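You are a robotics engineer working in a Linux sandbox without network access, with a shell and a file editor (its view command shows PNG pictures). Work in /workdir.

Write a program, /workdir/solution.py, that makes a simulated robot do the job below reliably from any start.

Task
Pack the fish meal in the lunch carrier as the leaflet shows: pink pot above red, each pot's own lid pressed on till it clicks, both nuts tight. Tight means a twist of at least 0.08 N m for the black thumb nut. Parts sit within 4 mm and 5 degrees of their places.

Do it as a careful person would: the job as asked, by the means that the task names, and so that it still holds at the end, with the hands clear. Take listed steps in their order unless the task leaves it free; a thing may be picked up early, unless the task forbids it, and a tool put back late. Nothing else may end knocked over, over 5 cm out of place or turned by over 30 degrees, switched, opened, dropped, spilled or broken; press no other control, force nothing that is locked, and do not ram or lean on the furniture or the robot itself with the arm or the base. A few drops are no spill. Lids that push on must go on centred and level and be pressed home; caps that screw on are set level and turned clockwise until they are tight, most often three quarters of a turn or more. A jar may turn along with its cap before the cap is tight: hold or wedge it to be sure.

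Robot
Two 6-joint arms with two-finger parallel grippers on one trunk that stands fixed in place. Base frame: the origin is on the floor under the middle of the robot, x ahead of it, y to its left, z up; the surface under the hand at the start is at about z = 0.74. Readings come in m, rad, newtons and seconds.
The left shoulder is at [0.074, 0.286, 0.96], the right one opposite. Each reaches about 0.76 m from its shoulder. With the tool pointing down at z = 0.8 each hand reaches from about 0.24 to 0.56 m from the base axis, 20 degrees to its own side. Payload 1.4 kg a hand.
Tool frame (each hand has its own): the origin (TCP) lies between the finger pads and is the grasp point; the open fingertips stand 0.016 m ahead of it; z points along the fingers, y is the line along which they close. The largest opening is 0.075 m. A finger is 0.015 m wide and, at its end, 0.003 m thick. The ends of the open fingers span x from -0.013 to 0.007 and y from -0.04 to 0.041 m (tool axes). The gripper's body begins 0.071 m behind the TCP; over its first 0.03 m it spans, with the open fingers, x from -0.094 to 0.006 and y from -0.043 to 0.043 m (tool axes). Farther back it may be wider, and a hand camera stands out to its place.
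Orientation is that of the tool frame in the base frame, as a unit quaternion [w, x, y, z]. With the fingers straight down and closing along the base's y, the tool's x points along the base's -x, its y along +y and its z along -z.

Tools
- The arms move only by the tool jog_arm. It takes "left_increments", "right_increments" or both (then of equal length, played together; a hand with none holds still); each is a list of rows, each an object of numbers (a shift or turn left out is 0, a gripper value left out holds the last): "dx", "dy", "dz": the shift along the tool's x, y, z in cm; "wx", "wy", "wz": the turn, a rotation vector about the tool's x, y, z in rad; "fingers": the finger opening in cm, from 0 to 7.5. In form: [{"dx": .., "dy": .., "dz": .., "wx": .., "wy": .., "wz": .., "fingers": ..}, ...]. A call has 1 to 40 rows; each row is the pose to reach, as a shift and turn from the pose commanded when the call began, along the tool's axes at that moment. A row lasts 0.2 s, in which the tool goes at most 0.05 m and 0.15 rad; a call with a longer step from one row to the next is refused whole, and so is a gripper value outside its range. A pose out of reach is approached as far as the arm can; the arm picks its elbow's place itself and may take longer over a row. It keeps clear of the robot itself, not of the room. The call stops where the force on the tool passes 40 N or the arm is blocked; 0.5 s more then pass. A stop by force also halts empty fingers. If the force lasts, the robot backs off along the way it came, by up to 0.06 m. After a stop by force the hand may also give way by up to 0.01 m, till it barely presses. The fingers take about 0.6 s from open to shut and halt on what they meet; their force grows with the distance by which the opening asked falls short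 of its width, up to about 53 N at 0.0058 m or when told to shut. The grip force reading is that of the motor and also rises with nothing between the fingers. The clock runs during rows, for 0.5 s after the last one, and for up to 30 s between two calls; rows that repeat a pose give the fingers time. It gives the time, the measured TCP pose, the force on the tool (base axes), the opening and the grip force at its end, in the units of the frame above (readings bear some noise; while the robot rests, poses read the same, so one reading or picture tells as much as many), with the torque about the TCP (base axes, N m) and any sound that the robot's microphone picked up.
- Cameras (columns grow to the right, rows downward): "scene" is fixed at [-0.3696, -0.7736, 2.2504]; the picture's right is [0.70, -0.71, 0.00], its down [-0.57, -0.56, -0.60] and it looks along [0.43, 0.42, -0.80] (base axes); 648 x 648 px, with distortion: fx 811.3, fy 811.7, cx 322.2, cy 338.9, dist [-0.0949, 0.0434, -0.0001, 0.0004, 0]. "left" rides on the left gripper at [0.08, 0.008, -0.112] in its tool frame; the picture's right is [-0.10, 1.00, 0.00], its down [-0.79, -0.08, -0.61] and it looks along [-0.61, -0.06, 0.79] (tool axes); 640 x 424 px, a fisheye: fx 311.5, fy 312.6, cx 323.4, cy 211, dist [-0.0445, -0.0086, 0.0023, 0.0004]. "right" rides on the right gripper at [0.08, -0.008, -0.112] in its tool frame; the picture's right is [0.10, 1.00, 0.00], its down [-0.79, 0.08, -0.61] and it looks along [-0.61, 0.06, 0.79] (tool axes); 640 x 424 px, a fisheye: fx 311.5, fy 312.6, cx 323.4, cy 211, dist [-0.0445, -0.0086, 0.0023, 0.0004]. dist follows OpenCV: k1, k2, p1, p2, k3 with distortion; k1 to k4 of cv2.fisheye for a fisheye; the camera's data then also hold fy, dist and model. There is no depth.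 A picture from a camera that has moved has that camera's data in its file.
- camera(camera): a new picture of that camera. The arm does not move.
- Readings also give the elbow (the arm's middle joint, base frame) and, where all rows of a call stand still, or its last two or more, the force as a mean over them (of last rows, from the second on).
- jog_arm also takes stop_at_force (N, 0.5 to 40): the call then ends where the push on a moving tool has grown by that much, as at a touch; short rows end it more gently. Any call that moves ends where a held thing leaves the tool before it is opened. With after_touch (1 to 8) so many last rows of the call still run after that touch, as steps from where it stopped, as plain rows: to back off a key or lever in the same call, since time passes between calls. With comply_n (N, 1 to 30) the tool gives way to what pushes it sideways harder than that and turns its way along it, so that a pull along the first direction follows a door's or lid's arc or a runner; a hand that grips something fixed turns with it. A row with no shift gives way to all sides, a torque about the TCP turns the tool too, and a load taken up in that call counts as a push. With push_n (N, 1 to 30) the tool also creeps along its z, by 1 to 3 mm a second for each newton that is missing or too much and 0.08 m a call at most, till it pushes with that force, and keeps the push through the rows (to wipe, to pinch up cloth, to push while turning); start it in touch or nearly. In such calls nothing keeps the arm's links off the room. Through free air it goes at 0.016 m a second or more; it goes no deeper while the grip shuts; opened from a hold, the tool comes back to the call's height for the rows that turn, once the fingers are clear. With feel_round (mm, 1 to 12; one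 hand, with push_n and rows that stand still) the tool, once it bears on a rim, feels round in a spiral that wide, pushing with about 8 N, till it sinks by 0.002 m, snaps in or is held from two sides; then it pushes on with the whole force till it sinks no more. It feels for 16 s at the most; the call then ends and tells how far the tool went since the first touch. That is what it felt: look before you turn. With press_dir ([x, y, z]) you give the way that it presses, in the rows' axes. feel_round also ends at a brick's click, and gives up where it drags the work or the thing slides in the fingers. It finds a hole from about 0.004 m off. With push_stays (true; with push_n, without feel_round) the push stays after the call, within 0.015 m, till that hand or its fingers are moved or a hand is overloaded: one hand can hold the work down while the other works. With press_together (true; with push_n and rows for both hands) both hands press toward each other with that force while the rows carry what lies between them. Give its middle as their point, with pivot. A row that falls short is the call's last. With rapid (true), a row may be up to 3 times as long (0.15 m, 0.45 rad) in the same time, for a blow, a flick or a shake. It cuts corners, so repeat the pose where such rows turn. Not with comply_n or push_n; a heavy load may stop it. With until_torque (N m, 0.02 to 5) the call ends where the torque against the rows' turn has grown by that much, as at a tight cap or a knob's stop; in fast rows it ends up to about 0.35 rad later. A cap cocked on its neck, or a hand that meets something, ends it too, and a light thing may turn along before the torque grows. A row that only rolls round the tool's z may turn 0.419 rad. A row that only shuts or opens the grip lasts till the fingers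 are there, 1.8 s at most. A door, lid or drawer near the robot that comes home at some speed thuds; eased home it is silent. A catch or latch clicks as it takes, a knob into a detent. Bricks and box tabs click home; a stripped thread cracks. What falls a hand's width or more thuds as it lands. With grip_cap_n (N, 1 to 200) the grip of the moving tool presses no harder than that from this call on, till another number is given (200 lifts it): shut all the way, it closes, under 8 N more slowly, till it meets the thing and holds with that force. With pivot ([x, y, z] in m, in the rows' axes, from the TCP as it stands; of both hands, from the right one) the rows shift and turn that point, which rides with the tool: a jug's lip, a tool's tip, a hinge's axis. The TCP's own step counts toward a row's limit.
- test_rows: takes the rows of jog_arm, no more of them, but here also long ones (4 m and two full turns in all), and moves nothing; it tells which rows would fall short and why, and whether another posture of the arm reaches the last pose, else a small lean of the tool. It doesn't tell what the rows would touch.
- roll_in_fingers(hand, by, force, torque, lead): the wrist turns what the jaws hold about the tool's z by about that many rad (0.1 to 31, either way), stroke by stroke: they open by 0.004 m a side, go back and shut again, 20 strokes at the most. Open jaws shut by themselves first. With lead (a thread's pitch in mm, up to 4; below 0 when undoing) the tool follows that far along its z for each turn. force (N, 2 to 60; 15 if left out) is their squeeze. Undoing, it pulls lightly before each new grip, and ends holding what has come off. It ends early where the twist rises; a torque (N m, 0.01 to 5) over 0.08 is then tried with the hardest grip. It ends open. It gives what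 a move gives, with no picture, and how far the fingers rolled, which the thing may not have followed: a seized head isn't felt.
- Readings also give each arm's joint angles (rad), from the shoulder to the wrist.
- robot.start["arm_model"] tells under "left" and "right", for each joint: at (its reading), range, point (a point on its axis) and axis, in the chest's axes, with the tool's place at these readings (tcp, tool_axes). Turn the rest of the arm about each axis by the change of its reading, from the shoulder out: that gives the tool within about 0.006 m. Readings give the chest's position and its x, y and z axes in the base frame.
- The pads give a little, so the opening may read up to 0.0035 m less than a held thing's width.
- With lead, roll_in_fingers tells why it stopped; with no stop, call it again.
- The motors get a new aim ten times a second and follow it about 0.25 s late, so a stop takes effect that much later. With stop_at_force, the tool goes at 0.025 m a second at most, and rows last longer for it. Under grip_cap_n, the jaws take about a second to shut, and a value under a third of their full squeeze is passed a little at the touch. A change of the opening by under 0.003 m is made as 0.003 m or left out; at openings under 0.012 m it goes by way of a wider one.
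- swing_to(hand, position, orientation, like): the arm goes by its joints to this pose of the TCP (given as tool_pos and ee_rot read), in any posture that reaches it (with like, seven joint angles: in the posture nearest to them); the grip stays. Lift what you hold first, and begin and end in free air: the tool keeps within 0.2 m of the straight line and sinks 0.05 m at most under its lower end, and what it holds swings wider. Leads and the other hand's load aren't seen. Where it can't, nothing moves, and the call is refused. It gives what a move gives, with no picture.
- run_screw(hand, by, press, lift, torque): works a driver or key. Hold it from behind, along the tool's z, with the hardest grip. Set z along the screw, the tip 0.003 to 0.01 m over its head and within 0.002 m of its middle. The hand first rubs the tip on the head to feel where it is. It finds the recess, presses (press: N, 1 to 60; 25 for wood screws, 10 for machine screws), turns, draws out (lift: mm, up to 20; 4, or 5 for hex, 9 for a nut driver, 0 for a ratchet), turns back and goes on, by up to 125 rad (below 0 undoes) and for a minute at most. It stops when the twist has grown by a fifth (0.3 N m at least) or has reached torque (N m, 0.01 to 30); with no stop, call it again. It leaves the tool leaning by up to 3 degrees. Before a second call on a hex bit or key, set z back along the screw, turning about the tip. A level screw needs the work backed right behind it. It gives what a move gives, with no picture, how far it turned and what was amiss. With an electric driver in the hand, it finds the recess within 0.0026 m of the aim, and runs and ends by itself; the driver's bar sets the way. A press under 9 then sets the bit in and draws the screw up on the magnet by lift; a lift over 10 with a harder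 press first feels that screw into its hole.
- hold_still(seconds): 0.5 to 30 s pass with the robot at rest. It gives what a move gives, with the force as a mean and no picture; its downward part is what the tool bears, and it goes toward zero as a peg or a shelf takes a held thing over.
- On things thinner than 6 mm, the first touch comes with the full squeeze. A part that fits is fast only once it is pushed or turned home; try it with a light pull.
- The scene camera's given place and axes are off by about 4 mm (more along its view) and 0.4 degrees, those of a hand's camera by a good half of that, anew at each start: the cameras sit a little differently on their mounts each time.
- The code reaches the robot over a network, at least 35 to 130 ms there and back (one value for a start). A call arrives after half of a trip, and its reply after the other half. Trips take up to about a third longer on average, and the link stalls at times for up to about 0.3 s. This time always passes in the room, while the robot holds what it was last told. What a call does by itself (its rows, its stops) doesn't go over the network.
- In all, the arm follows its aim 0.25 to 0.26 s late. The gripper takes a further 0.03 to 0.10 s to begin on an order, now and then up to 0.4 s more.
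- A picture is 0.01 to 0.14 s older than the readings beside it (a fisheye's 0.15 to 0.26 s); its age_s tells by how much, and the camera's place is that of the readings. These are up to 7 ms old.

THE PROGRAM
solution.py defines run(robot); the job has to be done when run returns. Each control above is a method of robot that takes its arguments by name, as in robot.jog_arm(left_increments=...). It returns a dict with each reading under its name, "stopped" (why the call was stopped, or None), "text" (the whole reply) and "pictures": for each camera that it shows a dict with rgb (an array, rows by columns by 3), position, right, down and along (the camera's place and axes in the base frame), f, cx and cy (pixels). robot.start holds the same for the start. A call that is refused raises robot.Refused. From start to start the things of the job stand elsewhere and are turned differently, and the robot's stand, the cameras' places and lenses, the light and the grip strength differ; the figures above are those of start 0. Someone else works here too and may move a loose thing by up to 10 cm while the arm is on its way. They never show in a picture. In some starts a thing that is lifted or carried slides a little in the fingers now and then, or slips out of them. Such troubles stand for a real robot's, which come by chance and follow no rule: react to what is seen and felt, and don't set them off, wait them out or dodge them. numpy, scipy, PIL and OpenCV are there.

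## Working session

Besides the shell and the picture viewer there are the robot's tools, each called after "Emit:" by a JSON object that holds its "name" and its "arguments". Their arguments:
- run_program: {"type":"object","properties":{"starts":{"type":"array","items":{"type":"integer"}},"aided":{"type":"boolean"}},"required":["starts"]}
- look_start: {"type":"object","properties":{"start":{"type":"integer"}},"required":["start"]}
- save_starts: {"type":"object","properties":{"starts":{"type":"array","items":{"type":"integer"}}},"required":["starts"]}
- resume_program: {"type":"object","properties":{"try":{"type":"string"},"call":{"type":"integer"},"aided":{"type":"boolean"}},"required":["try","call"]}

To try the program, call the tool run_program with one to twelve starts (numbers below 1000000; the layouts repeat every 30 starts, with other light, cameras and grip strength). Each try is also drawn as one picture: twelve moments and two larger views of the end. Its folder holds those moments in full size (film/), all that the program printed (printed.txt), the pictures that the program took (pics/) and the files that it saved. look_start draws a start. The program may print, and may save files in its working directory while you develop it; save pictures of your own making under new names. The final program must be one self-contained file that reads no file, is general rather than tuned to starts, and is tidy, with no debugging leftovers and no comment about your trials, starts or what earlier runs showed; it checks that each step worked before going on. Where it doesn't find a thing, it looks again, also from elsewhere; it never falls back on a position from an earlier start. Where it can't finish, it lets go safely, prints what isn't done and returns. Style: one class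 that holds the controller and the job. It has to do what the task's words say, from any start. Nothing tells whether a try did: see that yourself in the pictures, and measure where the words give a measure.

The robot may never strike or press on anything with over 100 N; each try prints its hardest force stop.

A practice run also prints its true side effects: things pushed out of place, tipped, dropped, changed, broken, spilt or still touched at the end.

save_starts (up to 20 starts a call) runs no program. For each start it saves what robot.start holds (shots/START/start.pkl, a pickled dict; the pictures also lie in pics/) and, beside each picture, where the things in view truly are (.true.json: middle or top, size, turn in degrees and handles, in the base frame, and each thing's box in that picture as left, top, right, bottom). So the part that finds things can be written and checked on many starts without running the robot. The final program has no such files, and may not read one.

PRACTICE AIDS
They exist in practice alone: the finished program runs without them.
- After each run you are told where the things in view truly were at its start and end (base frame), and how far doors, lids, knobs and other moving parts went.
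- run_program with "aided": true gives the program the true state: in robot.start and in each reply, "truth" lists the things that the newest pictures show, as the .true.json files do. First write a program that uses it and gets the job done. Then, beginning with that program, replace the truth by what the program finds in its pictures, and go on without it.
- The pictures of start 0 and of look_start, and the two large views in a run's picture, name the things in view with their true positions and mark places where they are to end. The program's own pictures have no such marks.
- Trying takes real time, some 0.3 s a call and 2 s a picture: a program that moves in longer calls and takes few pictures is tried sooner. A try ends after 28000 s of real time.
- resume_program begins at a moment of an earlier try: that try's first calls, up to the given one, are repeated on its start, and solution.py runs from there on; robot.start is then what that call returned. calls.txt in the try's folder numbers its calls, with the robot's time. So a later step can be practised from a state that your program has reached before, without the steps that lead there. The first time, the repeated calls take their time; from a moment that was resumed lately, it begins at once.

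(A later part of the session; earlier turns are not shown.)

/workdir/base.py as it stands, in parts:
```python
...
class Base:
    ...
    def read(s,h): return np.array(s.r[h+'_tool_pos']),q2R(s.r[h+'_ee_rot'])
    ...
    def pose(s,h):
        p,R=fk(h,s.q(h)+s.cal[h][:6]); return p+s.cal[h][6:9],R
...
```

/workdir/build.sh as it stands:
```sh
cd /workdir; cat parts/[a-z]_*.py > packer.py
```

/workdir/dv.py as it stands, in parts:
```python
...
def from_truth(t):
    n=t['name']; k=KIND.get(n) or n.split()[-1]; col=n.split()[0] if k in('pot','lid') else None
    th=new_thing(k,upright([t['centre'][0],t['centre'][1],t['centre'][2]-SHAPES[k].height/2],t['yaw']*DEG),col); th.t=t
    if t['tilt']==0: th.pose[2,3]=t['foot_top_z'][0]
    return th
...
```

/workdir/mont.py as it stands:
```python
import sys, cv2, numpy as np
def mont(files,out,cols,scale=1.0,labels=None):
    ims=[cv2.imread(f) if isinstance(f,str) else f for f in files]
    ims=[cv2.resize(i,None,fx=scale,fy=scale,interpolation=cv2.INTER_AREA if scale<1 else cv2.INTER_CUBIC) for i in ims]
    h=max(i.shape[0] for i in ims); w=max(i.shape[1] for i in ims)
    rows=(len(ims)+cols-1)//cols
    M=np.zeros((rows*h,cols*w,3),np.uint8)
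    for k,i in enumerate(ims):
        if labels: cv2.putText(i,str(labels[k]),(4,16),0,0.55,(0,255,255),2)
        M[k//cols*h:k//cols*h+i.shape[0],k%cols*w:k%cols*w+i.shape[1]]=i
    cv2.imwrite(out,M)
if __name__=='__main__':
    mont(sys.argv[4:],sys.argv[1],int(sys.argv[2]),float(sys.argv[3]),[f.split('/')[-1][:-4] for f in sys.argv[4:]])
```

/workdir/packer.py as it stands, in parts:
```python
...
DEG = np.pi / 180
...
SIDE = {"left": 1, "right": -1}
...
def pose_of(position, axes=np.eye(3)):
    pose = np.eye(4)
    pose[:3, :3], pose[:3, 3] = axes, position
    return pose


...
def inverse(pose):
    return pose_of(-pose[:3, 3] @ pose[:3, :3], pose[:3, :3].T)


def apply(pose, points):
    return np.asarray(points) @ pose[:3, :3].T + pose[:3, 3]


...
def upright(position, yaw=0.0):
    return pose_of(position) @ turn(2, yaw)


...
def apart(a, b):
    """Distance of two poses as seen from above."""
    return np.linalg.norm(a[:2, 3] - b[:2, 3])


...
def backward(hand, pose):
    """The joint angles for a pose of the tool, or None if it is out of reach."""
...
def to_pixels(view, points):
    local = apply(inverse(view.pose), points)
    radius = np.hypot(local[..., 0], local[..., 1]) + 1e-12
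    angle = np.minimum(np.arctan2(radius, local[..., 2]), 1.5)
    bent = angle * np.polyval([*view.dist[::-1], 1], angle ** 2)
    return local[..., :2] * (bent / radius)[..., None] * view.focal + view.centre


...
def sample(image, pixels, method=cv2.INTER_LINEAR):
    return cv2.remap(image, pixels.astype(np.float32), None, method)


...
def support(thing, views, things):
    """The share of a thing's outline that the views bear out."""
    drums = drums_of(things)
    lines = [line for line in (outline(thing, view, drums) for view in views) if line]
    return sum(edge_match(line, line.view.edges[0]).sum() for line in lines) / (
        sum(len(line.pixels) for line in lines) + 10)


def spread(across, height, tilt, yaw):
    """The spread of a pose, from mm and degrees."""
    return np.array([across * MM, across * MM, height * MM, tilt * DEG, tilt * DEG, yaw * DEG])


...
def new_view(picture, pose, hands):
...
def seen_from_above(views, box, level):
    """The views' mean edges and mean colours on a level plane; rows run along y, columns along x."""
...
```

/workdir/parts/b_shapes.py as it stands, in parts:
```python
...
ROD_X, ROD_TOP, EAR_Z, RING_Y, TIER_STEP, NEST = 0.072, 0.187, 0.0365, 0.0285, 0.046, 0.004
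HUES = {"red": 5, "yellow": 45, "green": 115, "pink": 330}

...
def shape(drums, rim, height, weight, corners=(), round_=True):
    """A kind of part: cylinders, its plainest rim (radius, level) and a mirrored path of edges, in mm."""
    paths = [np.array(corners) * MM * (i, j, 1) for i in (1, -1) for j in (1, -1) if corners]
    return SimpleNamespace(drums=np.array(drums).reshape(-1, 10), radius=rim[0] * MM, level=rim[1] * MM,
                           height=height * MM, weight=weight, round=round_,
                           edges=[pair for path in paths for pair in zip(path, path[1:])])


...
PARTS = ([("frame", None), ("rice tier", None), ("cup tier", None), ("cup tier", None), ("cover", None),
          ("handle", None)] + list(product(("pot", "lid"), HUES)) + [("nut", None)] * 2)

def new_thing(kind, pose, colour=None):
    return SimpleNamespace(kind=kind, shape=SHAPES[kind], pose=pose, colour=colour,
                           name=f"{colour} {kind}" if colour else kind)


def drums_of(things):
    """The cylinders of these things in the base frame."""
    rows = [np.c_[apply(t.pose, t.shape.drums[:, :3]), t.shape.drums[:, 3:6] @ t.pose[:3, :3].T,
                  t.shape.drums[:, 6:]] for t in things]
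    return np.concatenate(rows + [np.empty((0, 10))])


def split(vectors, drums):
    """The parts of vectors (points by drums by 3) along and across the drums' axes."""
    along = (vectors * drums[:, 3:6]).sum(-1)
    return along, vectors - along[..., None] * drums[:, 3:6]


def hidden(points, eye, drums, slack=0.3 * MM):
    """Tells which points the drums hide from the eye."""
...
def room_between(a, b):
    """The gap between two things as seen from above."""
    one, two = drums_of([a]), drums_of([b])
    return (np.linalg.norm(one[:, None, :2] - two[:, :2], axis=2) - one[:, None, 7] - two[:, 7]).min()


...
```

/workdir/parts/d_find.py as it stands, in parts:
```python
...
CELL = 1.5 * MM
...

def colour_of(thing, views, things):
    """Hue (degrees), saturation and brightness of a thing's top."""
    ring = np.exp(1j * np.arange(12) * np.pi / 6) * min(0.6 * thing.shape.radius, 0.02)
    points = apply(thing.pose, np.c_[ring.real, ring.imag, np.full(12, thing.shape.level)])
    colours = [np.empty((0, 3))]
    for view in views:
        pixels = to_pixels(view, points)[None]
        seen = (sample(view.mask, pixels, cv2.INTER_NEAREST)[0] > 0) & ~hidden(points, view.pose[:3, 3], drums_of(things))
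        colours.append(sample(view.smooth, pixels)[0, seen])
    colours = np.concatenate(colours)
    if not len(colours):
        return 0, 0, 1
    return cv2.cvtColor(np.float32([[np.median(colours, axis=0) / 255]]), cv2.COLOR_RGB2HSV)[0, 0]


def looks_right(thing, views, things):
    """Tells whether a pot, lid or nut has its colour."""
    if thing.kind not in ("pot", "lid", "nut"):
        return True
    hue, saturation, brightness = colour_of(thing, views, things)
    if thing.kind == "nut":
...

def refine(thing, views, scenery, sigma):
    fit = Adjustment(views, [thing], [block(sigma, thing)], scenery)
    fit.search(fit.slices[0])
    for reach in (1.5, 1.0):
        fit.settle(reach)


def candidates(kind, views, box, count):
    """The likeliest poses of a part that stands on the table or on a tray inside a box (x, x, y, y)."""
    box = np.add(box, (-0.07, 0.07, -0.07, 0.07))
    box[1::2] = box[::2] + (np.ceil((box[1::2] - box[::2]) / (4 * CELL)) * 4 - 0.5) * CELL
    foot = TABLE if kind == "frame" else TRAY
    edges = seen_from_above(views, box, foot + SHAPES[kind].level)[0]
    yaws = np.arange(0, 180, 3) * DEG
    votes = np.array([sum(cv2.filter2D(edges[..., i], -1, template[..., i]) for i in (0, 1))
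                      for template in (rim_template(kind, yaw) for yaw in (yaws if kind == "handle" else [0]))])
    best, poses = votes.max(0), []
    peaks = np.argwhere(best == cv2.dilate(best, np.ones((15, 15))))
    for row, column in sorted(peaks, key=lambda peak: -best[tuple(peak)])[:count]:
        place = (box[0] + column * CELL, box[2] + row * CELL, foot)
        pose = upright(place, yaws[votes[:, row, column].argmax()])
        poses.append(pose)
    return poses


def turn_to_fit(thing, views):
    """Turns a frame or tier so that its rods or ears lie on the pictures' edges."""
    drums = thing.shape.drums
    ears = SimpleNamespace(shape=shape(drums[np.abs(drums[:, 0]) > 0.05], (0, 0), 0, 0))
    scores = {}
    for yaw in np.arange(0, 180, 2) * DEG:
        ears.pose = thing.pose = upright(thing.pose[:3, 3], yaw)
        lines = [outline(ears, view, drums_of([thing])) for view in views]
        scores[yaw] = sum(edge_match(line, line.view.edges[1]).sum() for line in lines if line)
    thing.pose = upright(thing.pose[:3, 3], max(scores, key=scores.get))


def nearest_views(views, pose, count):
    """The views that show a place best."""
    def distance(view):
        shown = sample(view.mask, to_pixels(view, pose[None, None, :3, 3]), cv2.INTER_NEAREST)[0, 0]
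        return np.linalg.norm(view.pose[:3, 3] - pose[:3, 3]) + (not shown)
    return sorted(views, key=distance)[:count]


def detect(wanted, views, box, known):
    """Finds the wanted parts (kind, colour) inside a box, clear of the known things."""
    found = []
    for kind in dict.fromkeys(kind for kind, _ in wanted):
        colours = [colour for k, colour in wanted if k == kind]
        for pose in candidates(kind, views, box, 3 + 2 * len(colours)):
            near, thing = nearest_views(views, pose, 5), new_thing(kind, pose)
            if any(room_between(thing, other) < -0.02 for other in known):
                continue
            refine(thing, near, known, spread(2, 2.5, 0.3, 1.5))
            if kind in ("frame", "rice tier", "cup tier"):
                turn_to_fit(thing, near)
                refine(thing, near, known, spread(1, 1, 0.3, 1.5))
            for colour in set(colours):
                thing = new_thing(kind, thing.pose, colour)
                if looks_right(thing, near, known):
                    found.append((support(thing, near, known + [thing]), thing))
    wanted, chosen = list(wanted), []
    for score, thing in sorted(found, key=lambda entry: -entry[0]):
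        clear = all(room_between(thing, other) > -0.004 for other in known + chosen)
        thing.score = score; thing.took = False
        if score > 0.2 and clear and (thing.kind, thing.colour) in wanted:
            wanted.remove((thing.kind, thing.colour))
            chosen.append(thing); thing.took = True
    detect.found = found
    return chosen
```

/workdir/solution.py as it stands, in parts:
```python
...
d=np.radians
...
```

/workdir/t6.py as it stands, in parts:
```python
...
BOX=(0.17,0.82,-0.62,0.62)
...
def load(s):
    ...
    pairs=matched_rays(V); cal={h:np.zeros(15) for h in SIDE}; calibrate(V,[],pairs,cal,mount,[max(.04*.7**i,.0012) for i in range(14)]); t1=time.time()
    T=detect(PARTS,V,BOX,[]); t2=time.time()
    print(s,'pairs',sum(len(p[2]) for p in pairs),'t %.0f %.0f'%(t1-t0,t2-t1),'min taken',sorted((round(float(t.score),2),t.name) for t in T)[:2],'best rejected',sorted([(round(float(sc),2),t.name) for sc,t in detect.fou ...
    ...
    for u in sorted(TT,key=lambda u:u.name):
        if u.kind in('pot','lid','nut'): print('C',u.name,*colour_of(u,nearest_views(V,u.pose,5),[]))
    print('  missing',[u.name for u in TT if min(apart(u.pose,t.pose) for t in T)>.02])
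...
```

```bash
cd /workdir; python - <<'E'
s=open('parts/d_find.py').read()
a=s.index("def colour_of"); b=s.index("def refine")
s=s[:a]+'''def colour_of(thing, views, things):
    """Names the colour of a thing's top."""
    ring = np.exp(1j * np.arange(12) * np.pi / 6) * 0.6 * thing.shape.radius
    points = apply(thing.pose, np.c_[ring.real, ring.imag, np.full(12, thing.shape.level)])
    colours, drums = [np.empty((0, 3))], drums_of(things)
    for view in views:
        pixels = to_pixels(view, points)[None]
        seen = sample(view.mask, pixels, cv2.INTER_NEAREST)[0] > 0
        colours.append(sample(view.smooth, pixels)[0, seen & ~hidden(points, view.pose[:3, 3], drums)])
    colours = np.concatenate(colours)
    if not len(colours):
        return None
    hue, saturation, value = cv2.cvtColor(np.float32([[np.median(colours, axis=0) / 255]]), cv2.COLOR_RGB2HSV)[0, 0]
    if value < 0.4 and saturation < 0.3:
        return "black"
    miss = {name: abs(saturation * np.exp(1j * (hue - h) * DEG) - s) for name, (h, s) in TINTS.items()}
    return min(miss, key=miss.get)


'''+s[b:]
a=s.index("def detect(")
s=s[:a]+'''def detect(wanted, views, box, known):
    """Finds the wanted parts (kind, colour) inside a box, clear of the known things."""
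    wanted, chosen = list(wanted), []
    for kinds in (("frame", "rice tier", "cup tier", "cover", "handle"), ("pot", "lid"), ("nut",)):
        found, around = [], known + chosen
        for kind in set(kinds) & {kind for kind, _ in wanted}:
            things = [new_thing(kind, pose) for pose in candidates(kind, views, box)]
            things = [t for t in things if all(room_between(t, other) > -0.012 for other in around)]
            for thing in things[:4 + 2 * sum(k == kind for k, _ in wanted)]:
                near = nearest_views(views, thing.pose, 5)
                refine(thing, near, around, spread(2, 2.5, 0.3, 1.5))
                if kind in ("frame", "rice tier", "cup tier"):
                    turn_to_fit(thing, near)
                    refine(thing, near, around, spread(1, 1, 0.3, 1.5))
                if thing.shape.radius < 0.03 and thing.shape.round:
                    thing = new_thing(kind, thing.pose, colour_of(thing, near, around))
                found.append((support(thing, near, around + [thing]), thing))
        for score, thing in sorted(found, key=lambda entry: -entry[0]):
            clear = all(room_between(thing, other) > -0.005 for other in known + chosen)
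            thing.score = score; thing.took = False; detect.found.append((score, thing))
            if score > 0.25 and clear and (thing.kind, thing.colour) in wanted:
                wanted.remove((thing.kind, thing.colour))
                chosen.append(thing); thing.took = True
    return chosen

detect.found = []
'''
s=s.replace("def candidates(kind, views, box, count):","def candidates(kind, views, box):")
a=s.index("    best, poses = votes.max(0), []"); b=s.index("def turn_to_fit")
s=s[:a]+'''    best = votes.max(0)
    peaks = sorted(np.argwhere(best == cv2.dilate(best, np.ones((15, 15)))), key=lambda peak: -best[tuple(peak)])
    return [upright((box[0] + column * CELL, box[2] + row * CELL, foot), yaws[votes[:, row, column].argmax()])
            for row, column in peaks[:60]]


'''+s[b:]
open('parts/d_find.py','w').write(s)
s=open('parts/b_shapes.py').read()
s=s.replace('HUES = {"red": 5, "yellow": 45, "green": 115, "pink": 330}','# Hue (degrees) and saturation.\nTINTS = {"red": (9, 0.8), "yellow": (44, 0.83), "green": (108, 0.58), "pink": (338, 0.4),\n         "tray": (158, 0.5), "table": (35, 0.15)}')
s=s.replace('list(product(("pot", "lid"), HUES)) + [("nut", None)] * 2)','list(product(("pot", "lid"), ("red", "yellow", "green", "pink")))\n         + [("nut", "black")] * 2)')
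open('parts/b_shapes.py','w').write(s)
s=open('dv.py').read()
s=s.replace("if k in('pot','lid') else None","if k in('pot','lid','nut') else None"); open('dv.py','w').write(s)
s=open('t6.py').read()
s=s.replace("        if u.kind in('pot','lid','nut'): print('C',u.name,*colour_of(u,nearest_views(V,u.pose,5),[]))","        if min(apart(u.pose,t.pose) for t in T)>.02: print('  ??',u.name,u.pose[:3,3],[i for i,p in enumerate(candidates(u.kind,V,BOX)) if apart(p,u.pose)<.01],[(sc,t.name) for sc,t in detect.found if apart(t.pose,u.pose)<.02])")
s=s.replace("    T=detect(","    detect.found=[]; T=detect(")
open('t6.py','w').write(s)
E
sh build.sh; export OMP_NUM_THREADS=1 OPENBLAS_NUM_THREADS=1; (python t6.py 1 2 5 6 7 9 > tmp/o1 2>&1 &  python t6.py 11 14 15 18 0 12 > tmp/o2 2>&1; wait); cat tmp/o1 tmp/o2 | grep  -E 'pairs|\?\?|Error|bad \[.[a-z]'
```

```text
1 pairs 2290 t 2 19 min taken [(0.42, 'rice tier'), (0.43, 'frame')] best rejected [(0.29, 'yellow lid')]
2 pairs 2743 t 2 17 min taken [(0.42, 'black nut'), (0.42, 'rice tier')] best rejected [(0.31, 'handle')]
5 pairs 3441 t 2 18 min taken [(0.39, 'black nut'), (0.42, 'black nut')] best rejected [(0.3, 'handle')]
6 pairs 2751 t 2 18 min taken [(0.36, 'yellow pot'), (0.37, 'frame')] best rejected [(0.27, 'handle')]
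7 pairs 3042 t 2 18 min taken [(0.41, 'rice tier'), (0.44, 'black nut')] best rejected [(0.31, 'handle')]
9 pairs 3218 t 2 17 min taken [(0.43, 'black nut'), (0.43, 'frame')] best rejected [(0.28, 'table lid')]
11 pairs 3581 t 2 19 min taken [(0.42, 'black nut'), (0.44, 'rice tier')] best rejected [(0.34, 'handle')]
14 pairs 3727 t 2 18 min taken [(0.44, 'yellow pot'), (0.47, 'cup tier')] best rejected [(0.31, 'handle')]
15 pairs 2548 t 2 19 min taken [(0.41, 'yellow pot'), (0.43, 'rice tier')] best rejected [(0.28, 'red lid')]
18 pairs 3583 t 2 17 min taken [(0.42, 'rice tier'), (0.46, 'cup tier')] best rejected [(0.24, 'cover')]
0 pairs 4402 t 2 17 min taken [(0.46, 'rice tier'), (0.48, 'cup tier')] best rejected [(0.33, 'red lid')]
12 pairs 3799 t 2 17 min taken [(0.42, 'black nut'), (0.42, 'rice tier')] best rejected [(0.28, 'handle')]
```

```bash
cd /workdir
cat fric.py; ls runs | tr '\n' ' ' | cut -c1-400; cat > t7.py <<'E'
from dv import *
import glob
def quat(p,q): return pose_of(p,Rotation.from_quat(np.roll(q,-1)).as_matrix())
def chain(f):
    L=pickle.load(open(f,'rb')); cmd={}; out=[]; prev={}
    for n,k,r in L:
        if 't' not in r: continue
        h=None
        if n=='swing_to': h=k['hand']; cmd[h]=quat(k['position'],k['orientation']); path=None
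        if n=='jog_arm':
            h='left' if 'left_increments' in k else 'right'
            if h in cmd:
                w=k[h+'_increments'][-1]; cmd[h]=cmd[h]@pose_of(np.array([w['dx'],w['dy'],w['dz']])/100,Rotation.from_rotvec([w['wx'],w['wy'],w['wz']]).as_matrix())
        if r['stopped']: cmd.pop(h,None)
        q={g:backward(g,quat(r[g+'_tool_pos'],r[g+'_ee_rot'])) for g in SIDE}
        if h in cmd and prev: out.append((h,backward(h,cmd[h]),q[h],prev[h],r[h+'_gripper_width'],len(k.get(h+'_increments',[]))))
        prev=q
    return out
if __name__=='__main__':
  for f in sorted(glob.glob('runs/018*/log.pkl'))[:12]:
    O=chain(f)
    for h in SIDE:
        B=np.array([o[1]-o[2] for o in O if o[0]==h])*1e3; D=np.array([o[2]-o[3] for o in O if o[0]==h])*1e3
        print(f[5:16],h[0],' | '.join('%5.1f %5.1f (%.1f)'%(np.median(B[D[:,j]>30,j]),np.median(B[D[:,j]<-30,j]),B[D[:,j]>30,j].std()) for j in range(6)))
E
python t7.py 2>/dev/null | head -16
```

```text
from base import *
def replay(run,cmd=None):
    L=pickle.load(open(f'runs/{run}/log.pkl','rb')); cmd=cmd or {}; out=[]; prev=None
    for n,k,r in L:
        if n=='swing_to': cmd[k['hand']]=(np.array(k['position']),q2R(k['orientation'])); h=k['hand']
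        elif n=='jog_arm':
            h='left' if 'left_increments' in k else 'right'; row=k[h+'_increments'][-1]
            if h not in cmd: prev=r; continue
            p,R=cmd[h]; cmd[h]=(p+R@[row['dx'],row['dy'],row['dz']]/100,R@rv([row['wx'],row['wy'],row['wz']]))
        else: continue
        q=ik(h,np.array(r[h+'_tool_pos']),q2R(r[h+'_ee_rot']))
        if prev is not None and 'reach' not in r['text']: out.append(dict(h=h,n=n,qc=ik(h,*cmd[h]),q=q,q0=ik(h,np.array(prev[h+'_tool_pos']),q2R(prev[h+'_ee_rot'])),r=r,k=k))
        prev=r
    return out
if __name__=='__main__':
    D=replay('010_start12')
    np.set_printoptions(precision=0,linewidth=200,formatter={'float':lambda x:'%5.0f'%x})
    for d in [d for d in D if d['h']=='right'][:75]: print(d['n'][:3],'%2d'%len(d['k'].get('right_increments',[])),(d['q']-d['q0'])*1e3,(d['qc']-d['q'])*1e3,d['r']['right_gripper_width'])
002_start1 003_start0 004_start0 005_start0 005_start12 006_start12 007_start12 008_start12 009_start12 010_start12 011_start12 012_start12 013_start0 013_start12 014_start12 015_start12 016_start12 017_start12 018_start0 018_start1 018_start11 018_start12 018_start14 018_start15 018_start18 018_start2 018_start5 018_start6 018_start7 018_start9 
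018_start0/ l   3.9  -2.2 (1.2) |   5.9  -6.5 (2.1) |   3.4  -8.5 (2.6) |   4.2  -1.4 (3.8) |   5.6  -5.2 (2.7) |   6.8  -5.1 (4.8)
018_start0/ r   0.6   0.0 (0.2) |   3.9  -5.3 (1.1) |   2.3  -0.5 (3.3) |   2.9  -4.1 (4.1) |   2.2  -4.6 (1.1) |   4.5  -6.2 (2.2)
018_start1/ l   2.9  -3.1 (1.5) |   1.7  -7.0 (2.6) |   3.5  -0.9 (2.9) |   5.3  -3.9 (3.9) |   6.2  -4.6 (1.3) |   7.7  -4.9 (2.3)
018_start1/ r   4.6  -4.6 (3.1) |   7.2  -3.0 (2.1) |  -0.4  -7.0 (1.9) |   8.7  -1.5 (0.3) |   8.0  -6.7 (1.8) |   3.1  -3.9 (3.0)
018_start11 l   3.9  -2.5 (3.0) |   1.8 -10.4 (1.6) |   6.5  -7.2 (3.8) |   5.0  -5.9 (1.4) |   4.8  -4.7 (3.4) |   7.1  -3.1 (3.8)
018_start11 r   2.1  -1.9 (2.4) |   1.7  -3.4 (7.3) |  -1.4  -7.5 (6.0) |   8.9  -2.5 (7.2) |   4.0  -5.3 (1.8) |   4.1  -3.7 (3.3)
018_start12 l   2.5  -2.9 (0.9) |   4.7  -3.7 (1.4) |   1.4  -7.0 (5.1) |   8.7  -4.8 (3.6) |   4.7  -3.9 (2.2) |   6.0  -3.1 (3.8)
018_start12 r   3.8  -2.6 (3.0) |   5.7  -5.4 (3.8) |   6.6  -9.8 (3.0) |   5.6  -6.5 (4.2) |   5.2  -2.1 (3.8) |   3.5  -2.2 (3.5)
018_start14 l   0.7  -4.2 (1.8) |   1.0  -4.5 (3.9) |   3.2  -3.6 (2.9) |   5.5  -1.6 (3.4) |   6.4  -5.8 (2.1) |   1.7  -4.1 (3.8)
018_start14 r   1.4  -2.5 (2.8) |   5.7  -6.0 (1.1) |   6.7  -5.8 (2.4) |   5.0  -7.1 (4.1) |   4.4  -3.0 (1.6) |   2.0  -0.1 (1.8)
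018_start15 l   0.7  -2.5 (2.3) |   6.5  -4.4 (5.2) |   2.7  -9.9 (6.6) |   7.7  -2.6 (5.6) |   4.6  -3.9 (1.7) |   1.5  -4.1 (4.6)
018_start15 r   1.0  -3.9 (2.6) |   2.4  -4.4 (1.5) |   0.6  -9.4 (4.4) |  10.8  -0.7 (2.2) |   4.8  -7.8 (1.4) |   2.8  -4.6 (2.8)
018_start18 l   2.3  -1.9 (1.3) |   0.3  -4.9 (3.7) |   2.1  -0.6 (3.0) |   2.9  -2.9 (1.7) |   3.5  -3.1 (1.0) |   1.4  -3.8 (2.2)
018_start18 r   2.6  -2.6 (1.9) |   6.3  -5.1 (0.6) |   1.8  -9.0 (1.6) |   7.0  -4.4 (1.7) |   3.7  -5.4 (2.2) |   3.4  -5.7 (3.0)
018_start2/ l   2.7  -0.5 (1.4) |   4.4  -6.0 (1.9) |   2.9  -5.7 (3.9) |  10.0  -3.0 (2.9) |   4.3  -1.5 (2.4) |   3.5  -4.6 (1.3)
018_start2/ r   2.9  -2.7 (3.9) |   5.4  -4.5 (1.2) |   1.7 -10.9 (6.7) |   7.5  -1.7 (2.1) |   5.0  -5.5 (2.3) |   5.8  -7.4 (2.3)
```

```bash
cd /workdir; cat > t8.py <<'E'
from t7 import *
O=[]
for r in ['010_start12','011_start12','012_start12','015_start12','016_start12']:
    C=chain(f'runs/{r}/log.pkl'); last={}
    for o in C:
        if o[0] in last and o[0]=='right': O.append((o[1]-o[3],o[2]-o[3],o[1]-o[2],o[5]))
        last[o[0]]=o
E_=np.array([o[0] for o in O])*1e3; M=np.array([o[1] for o in O])*1e3; B=np.array([o[2] for o in O])*1e3
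ok=(abs(E_).max(1)<45)&(abs(B).max(1)<16); print(ok.sum())
bins=[-45,-25,-15,-10,-7,-4,0,4,7,10,15,25,45]
print('pull ',' '.join('%12s'%f'{a}..{b}' for a,b in zip(bins,bins[1:])))
for j in range(6):
    s=''
    for a,b in zip(bins,bins[1:]):
        m=ok&(E_[:,j]>=a)&(E_[:,j]<b); s+=' %5.1f(%3.1f)%2d'%(B[m,j].mean(),B[m,j].std(),min(99,m.sum())) if m.sum()>1 else ' '*13
    print('J%d res'%(j+1)+s)
E
python t8.py; ls runs/013_start12 runs/014_start12; head -c 2500 runs/013_start12/printed.txt
```

```text
180
pull      -45..-25     -25..-15     -15..-10      -10..-7       -7..-4        -4..0         0..4         4..7        7..10       10..15       15..25       25..45
J1 res                                         -2.8(1.4) 3  -2.5(2.2)13  -0.8(1.6)75   0.9(1.9)73   3.4(1.6)14   0.9(0.5) 2                                       
J2 res               -9.4(4.2) 5  -8.7(4.1)12  -7.5(1.3)18  -5.1(2.0)21  -1.8(1.2)30   1.2(2.3)28   4.2(1.8)24   5.1(2.2)23   5.7(3.0)12  10.3(4.4) 5             
J3 res  -9.3(1.2) 2  -2.7(3.2) 5  -7.3(3.4)11  -6.6(3.7)14  -4.1(2.4)25  -2.2(2.4)39   1.1(2.9)26   3.3(2.1)16   3.4(2.2) 8   3.8(3.5)13   4.3(5.7)16   8.9(1.3) 5
J4 res -10.2(3.1)16  -6.9(6.5)18  -9.0(3.6)15  -6.1(3.2)25  -5.2(2.4)23  -1.4(3.2)25   1.1(4.5)27   4.0(5.2)11   3.2(6.9)10   5.8(6.0) 7   5.5(4.3) 2             
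J5 res                            -3.2(0.9) 4  -1.9(2.8) 8  -3.7(2.3)25  -1.2(2.0)55   1.1(2.1)46   4.2(1.7)24   5.3(4.1)12   8.7(3.7) 6                          
J6 res                            -7.3(2.7) 9  -5.1(2.2)13  -4.1(2.1)33  -1.6(1.6)50   1.6(1.7)54   3.1(3.1)14   2.3(2.5) 5   1.5(1.9) 2                          
runs/013_start12:
calls.txt
film
film.png
log.pkl
pics
printed.txt
solution.py

runs/014_start12:
calls.txt
film
film.png
pics
printed.txt
solution.py
{'stopped': None, 'text': "right hand would fall short: row 2 (row 2: the arm would meet the robot's body; short by 0.078 m and 0.0 rad; no clear posture reaches the last pose from here; it does with the tool turned by [-0.07, 0.524, 0.0] rad about the base axes)", 'right hand would fall short': "row 2 (row 2: the arm would meet the robot's body; short by 0.078 m and 0.0 rad; no clear posture reaches the last pose from here; it does with the tool turned by [-0.07, 0.524, 0.0] rad about the base axes)", 'pictures': {}}
real 270.08453583717346
```

```bash
cd /workdir; python - <<'E'
import glob,pickle,re,collections
C=collections.OrderedDict()
for f in sorted(glob.glob('runs/0[01]*/log.pkl')):
    if '005' in f: continue
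    for e in pickle.load(open(f,'rb')):
        if len(e)!=3: continue
        n,k,r=e
        if not isinstance(r,dict) or 'text' not in r: continue
        for l in r['text'].split('\n')+['STOPPED '+str(r['stopped'])]:
            if l.startswith(('t:','left_','right_','chest','left joints','right joints','taken','truth')): continue
            C.setdefault((n,re.sub(r'[-\d.]+','#',l)[:150]),l)
for (n,_),l in list(C.items())[:30]: print(n,'|',l[:260])
L=pickle.load(open('runs/018_start2/log.pkl','rb')); print({k:v for k,v in [e for e in L if e[0]=='camera'][0][2]['pic'].items()})
E
cat > t9.py <<'E'
from t6 import *
ims=[]
for s in (12,9,6):
    cal,mount,P,T=pickle.load(open(f'tmp/S{s}.pkl','rb')); V=[]
    for (h,p,q,r),pose in zip(load(s),P): V.append(new_view(p,pose,[(pose@inverse(mount[h]),.0752)]))
    box=(0.14,0.14+.72-CELL/2,-.66,.66-CELL/2); e,c=seen_from_above(V,box,0.747); hsv=cv2.cvtColor(np.float32(c/255),cv2.COLOR_RGB2HSV)
    m=((abs(hsv[...,0]-155)<35)&(hsv[...,1]>.3)).astype(np.uint8); im=c[...,::-1].copy()
    for k in sorted(cv2.findContours(m,cv2.RETR_EXTERNAL,cv2.CHAIN_APPROX_SIMPLE)[0],key=cv2.contourArea)[-2:]:
        R=cv2.minAreaRect(k); print(s,np.array(R[0])*CELL+[box[0],box[2]],np.array(R[1])*1.5,R[2]); cv2.drawContours(im,[cv2.boxPoints(R).astype(int)],0,(0,0,255))
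    ims.append(im)
mont(ims,'tmp/a.png',3)
E
python t9.py
```

```text
swing_to | STOPPED None
jog_arm | STOPPED None
hold_still | STOPPED None
camera | STOPPED None
jog_arm | stopped in row 2 (left hand): the force on the tool changed by as much as was asked; the commanded pose now lies on the row's line, as far along as the tool got
jog_arm | STOPPED stopped in row 2 (left hand): the force on the tool changed by as much as was asked; the commanded pose now lies on the row's line, as far along as the tool got
jog_arm | heard: snap
jog_arm | left hand out of reach, approached as far as the arm can: row 1 (row 1: the arm would meet the robot's body; short by 0.005 m and 0.0 rad)
jog_arm | left hand out of reach, approached as far as the arm can: row 8 (row 8: the arm can't take that pose from this posture; short by 0.016 m and 0.035 rad)
jog_arm | right hand out of reach, approached as far as the arm can: row 6 (row 6: the arm would meet the other arm; short by 0.027 m and 0.105 rad)
jog_arm | stopped in row 15 (right hand): the held thing left the tool; the commanded pose is now the measured one
jog_arm | STOPPED stopped in row 15 (right hand): the held thing left the tool; the commanded pose is now the measured one
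{'position': array([0.2426, 0.3258, 1.0906]), 'right': array([0.0917, 0.9957, 0.0086]), 'down': array([ 0.7865, -0.0777,  0.6126]), 'along': array([ 0.6108, -0.0494, -0.7903]), 'f': 311.5, 'cx': 323.4, 'cy': 211.0, 'fy': 312.6, 'dist': array([-0.0445, -0.0086,  0.0023,  0.0004]), 'model': 'fisheye', 'age_s': 0.208}
12 [0.33 0.34] [291.87 238.83] 85.60128784179688
12 [ 0.38 -0.27] [288. 339.] 90.0
9 [0.35 0.37] [231.02 290.64] 1.9091525077819824
9 [ 0.4  -0.18] [291.14 339.31] 89.45948028564453
6 [0.48 0.27] [238.37 288.57] 1.0809242725372314
6 [ 0.53 -0.33] [330. 288.] -0.0
```

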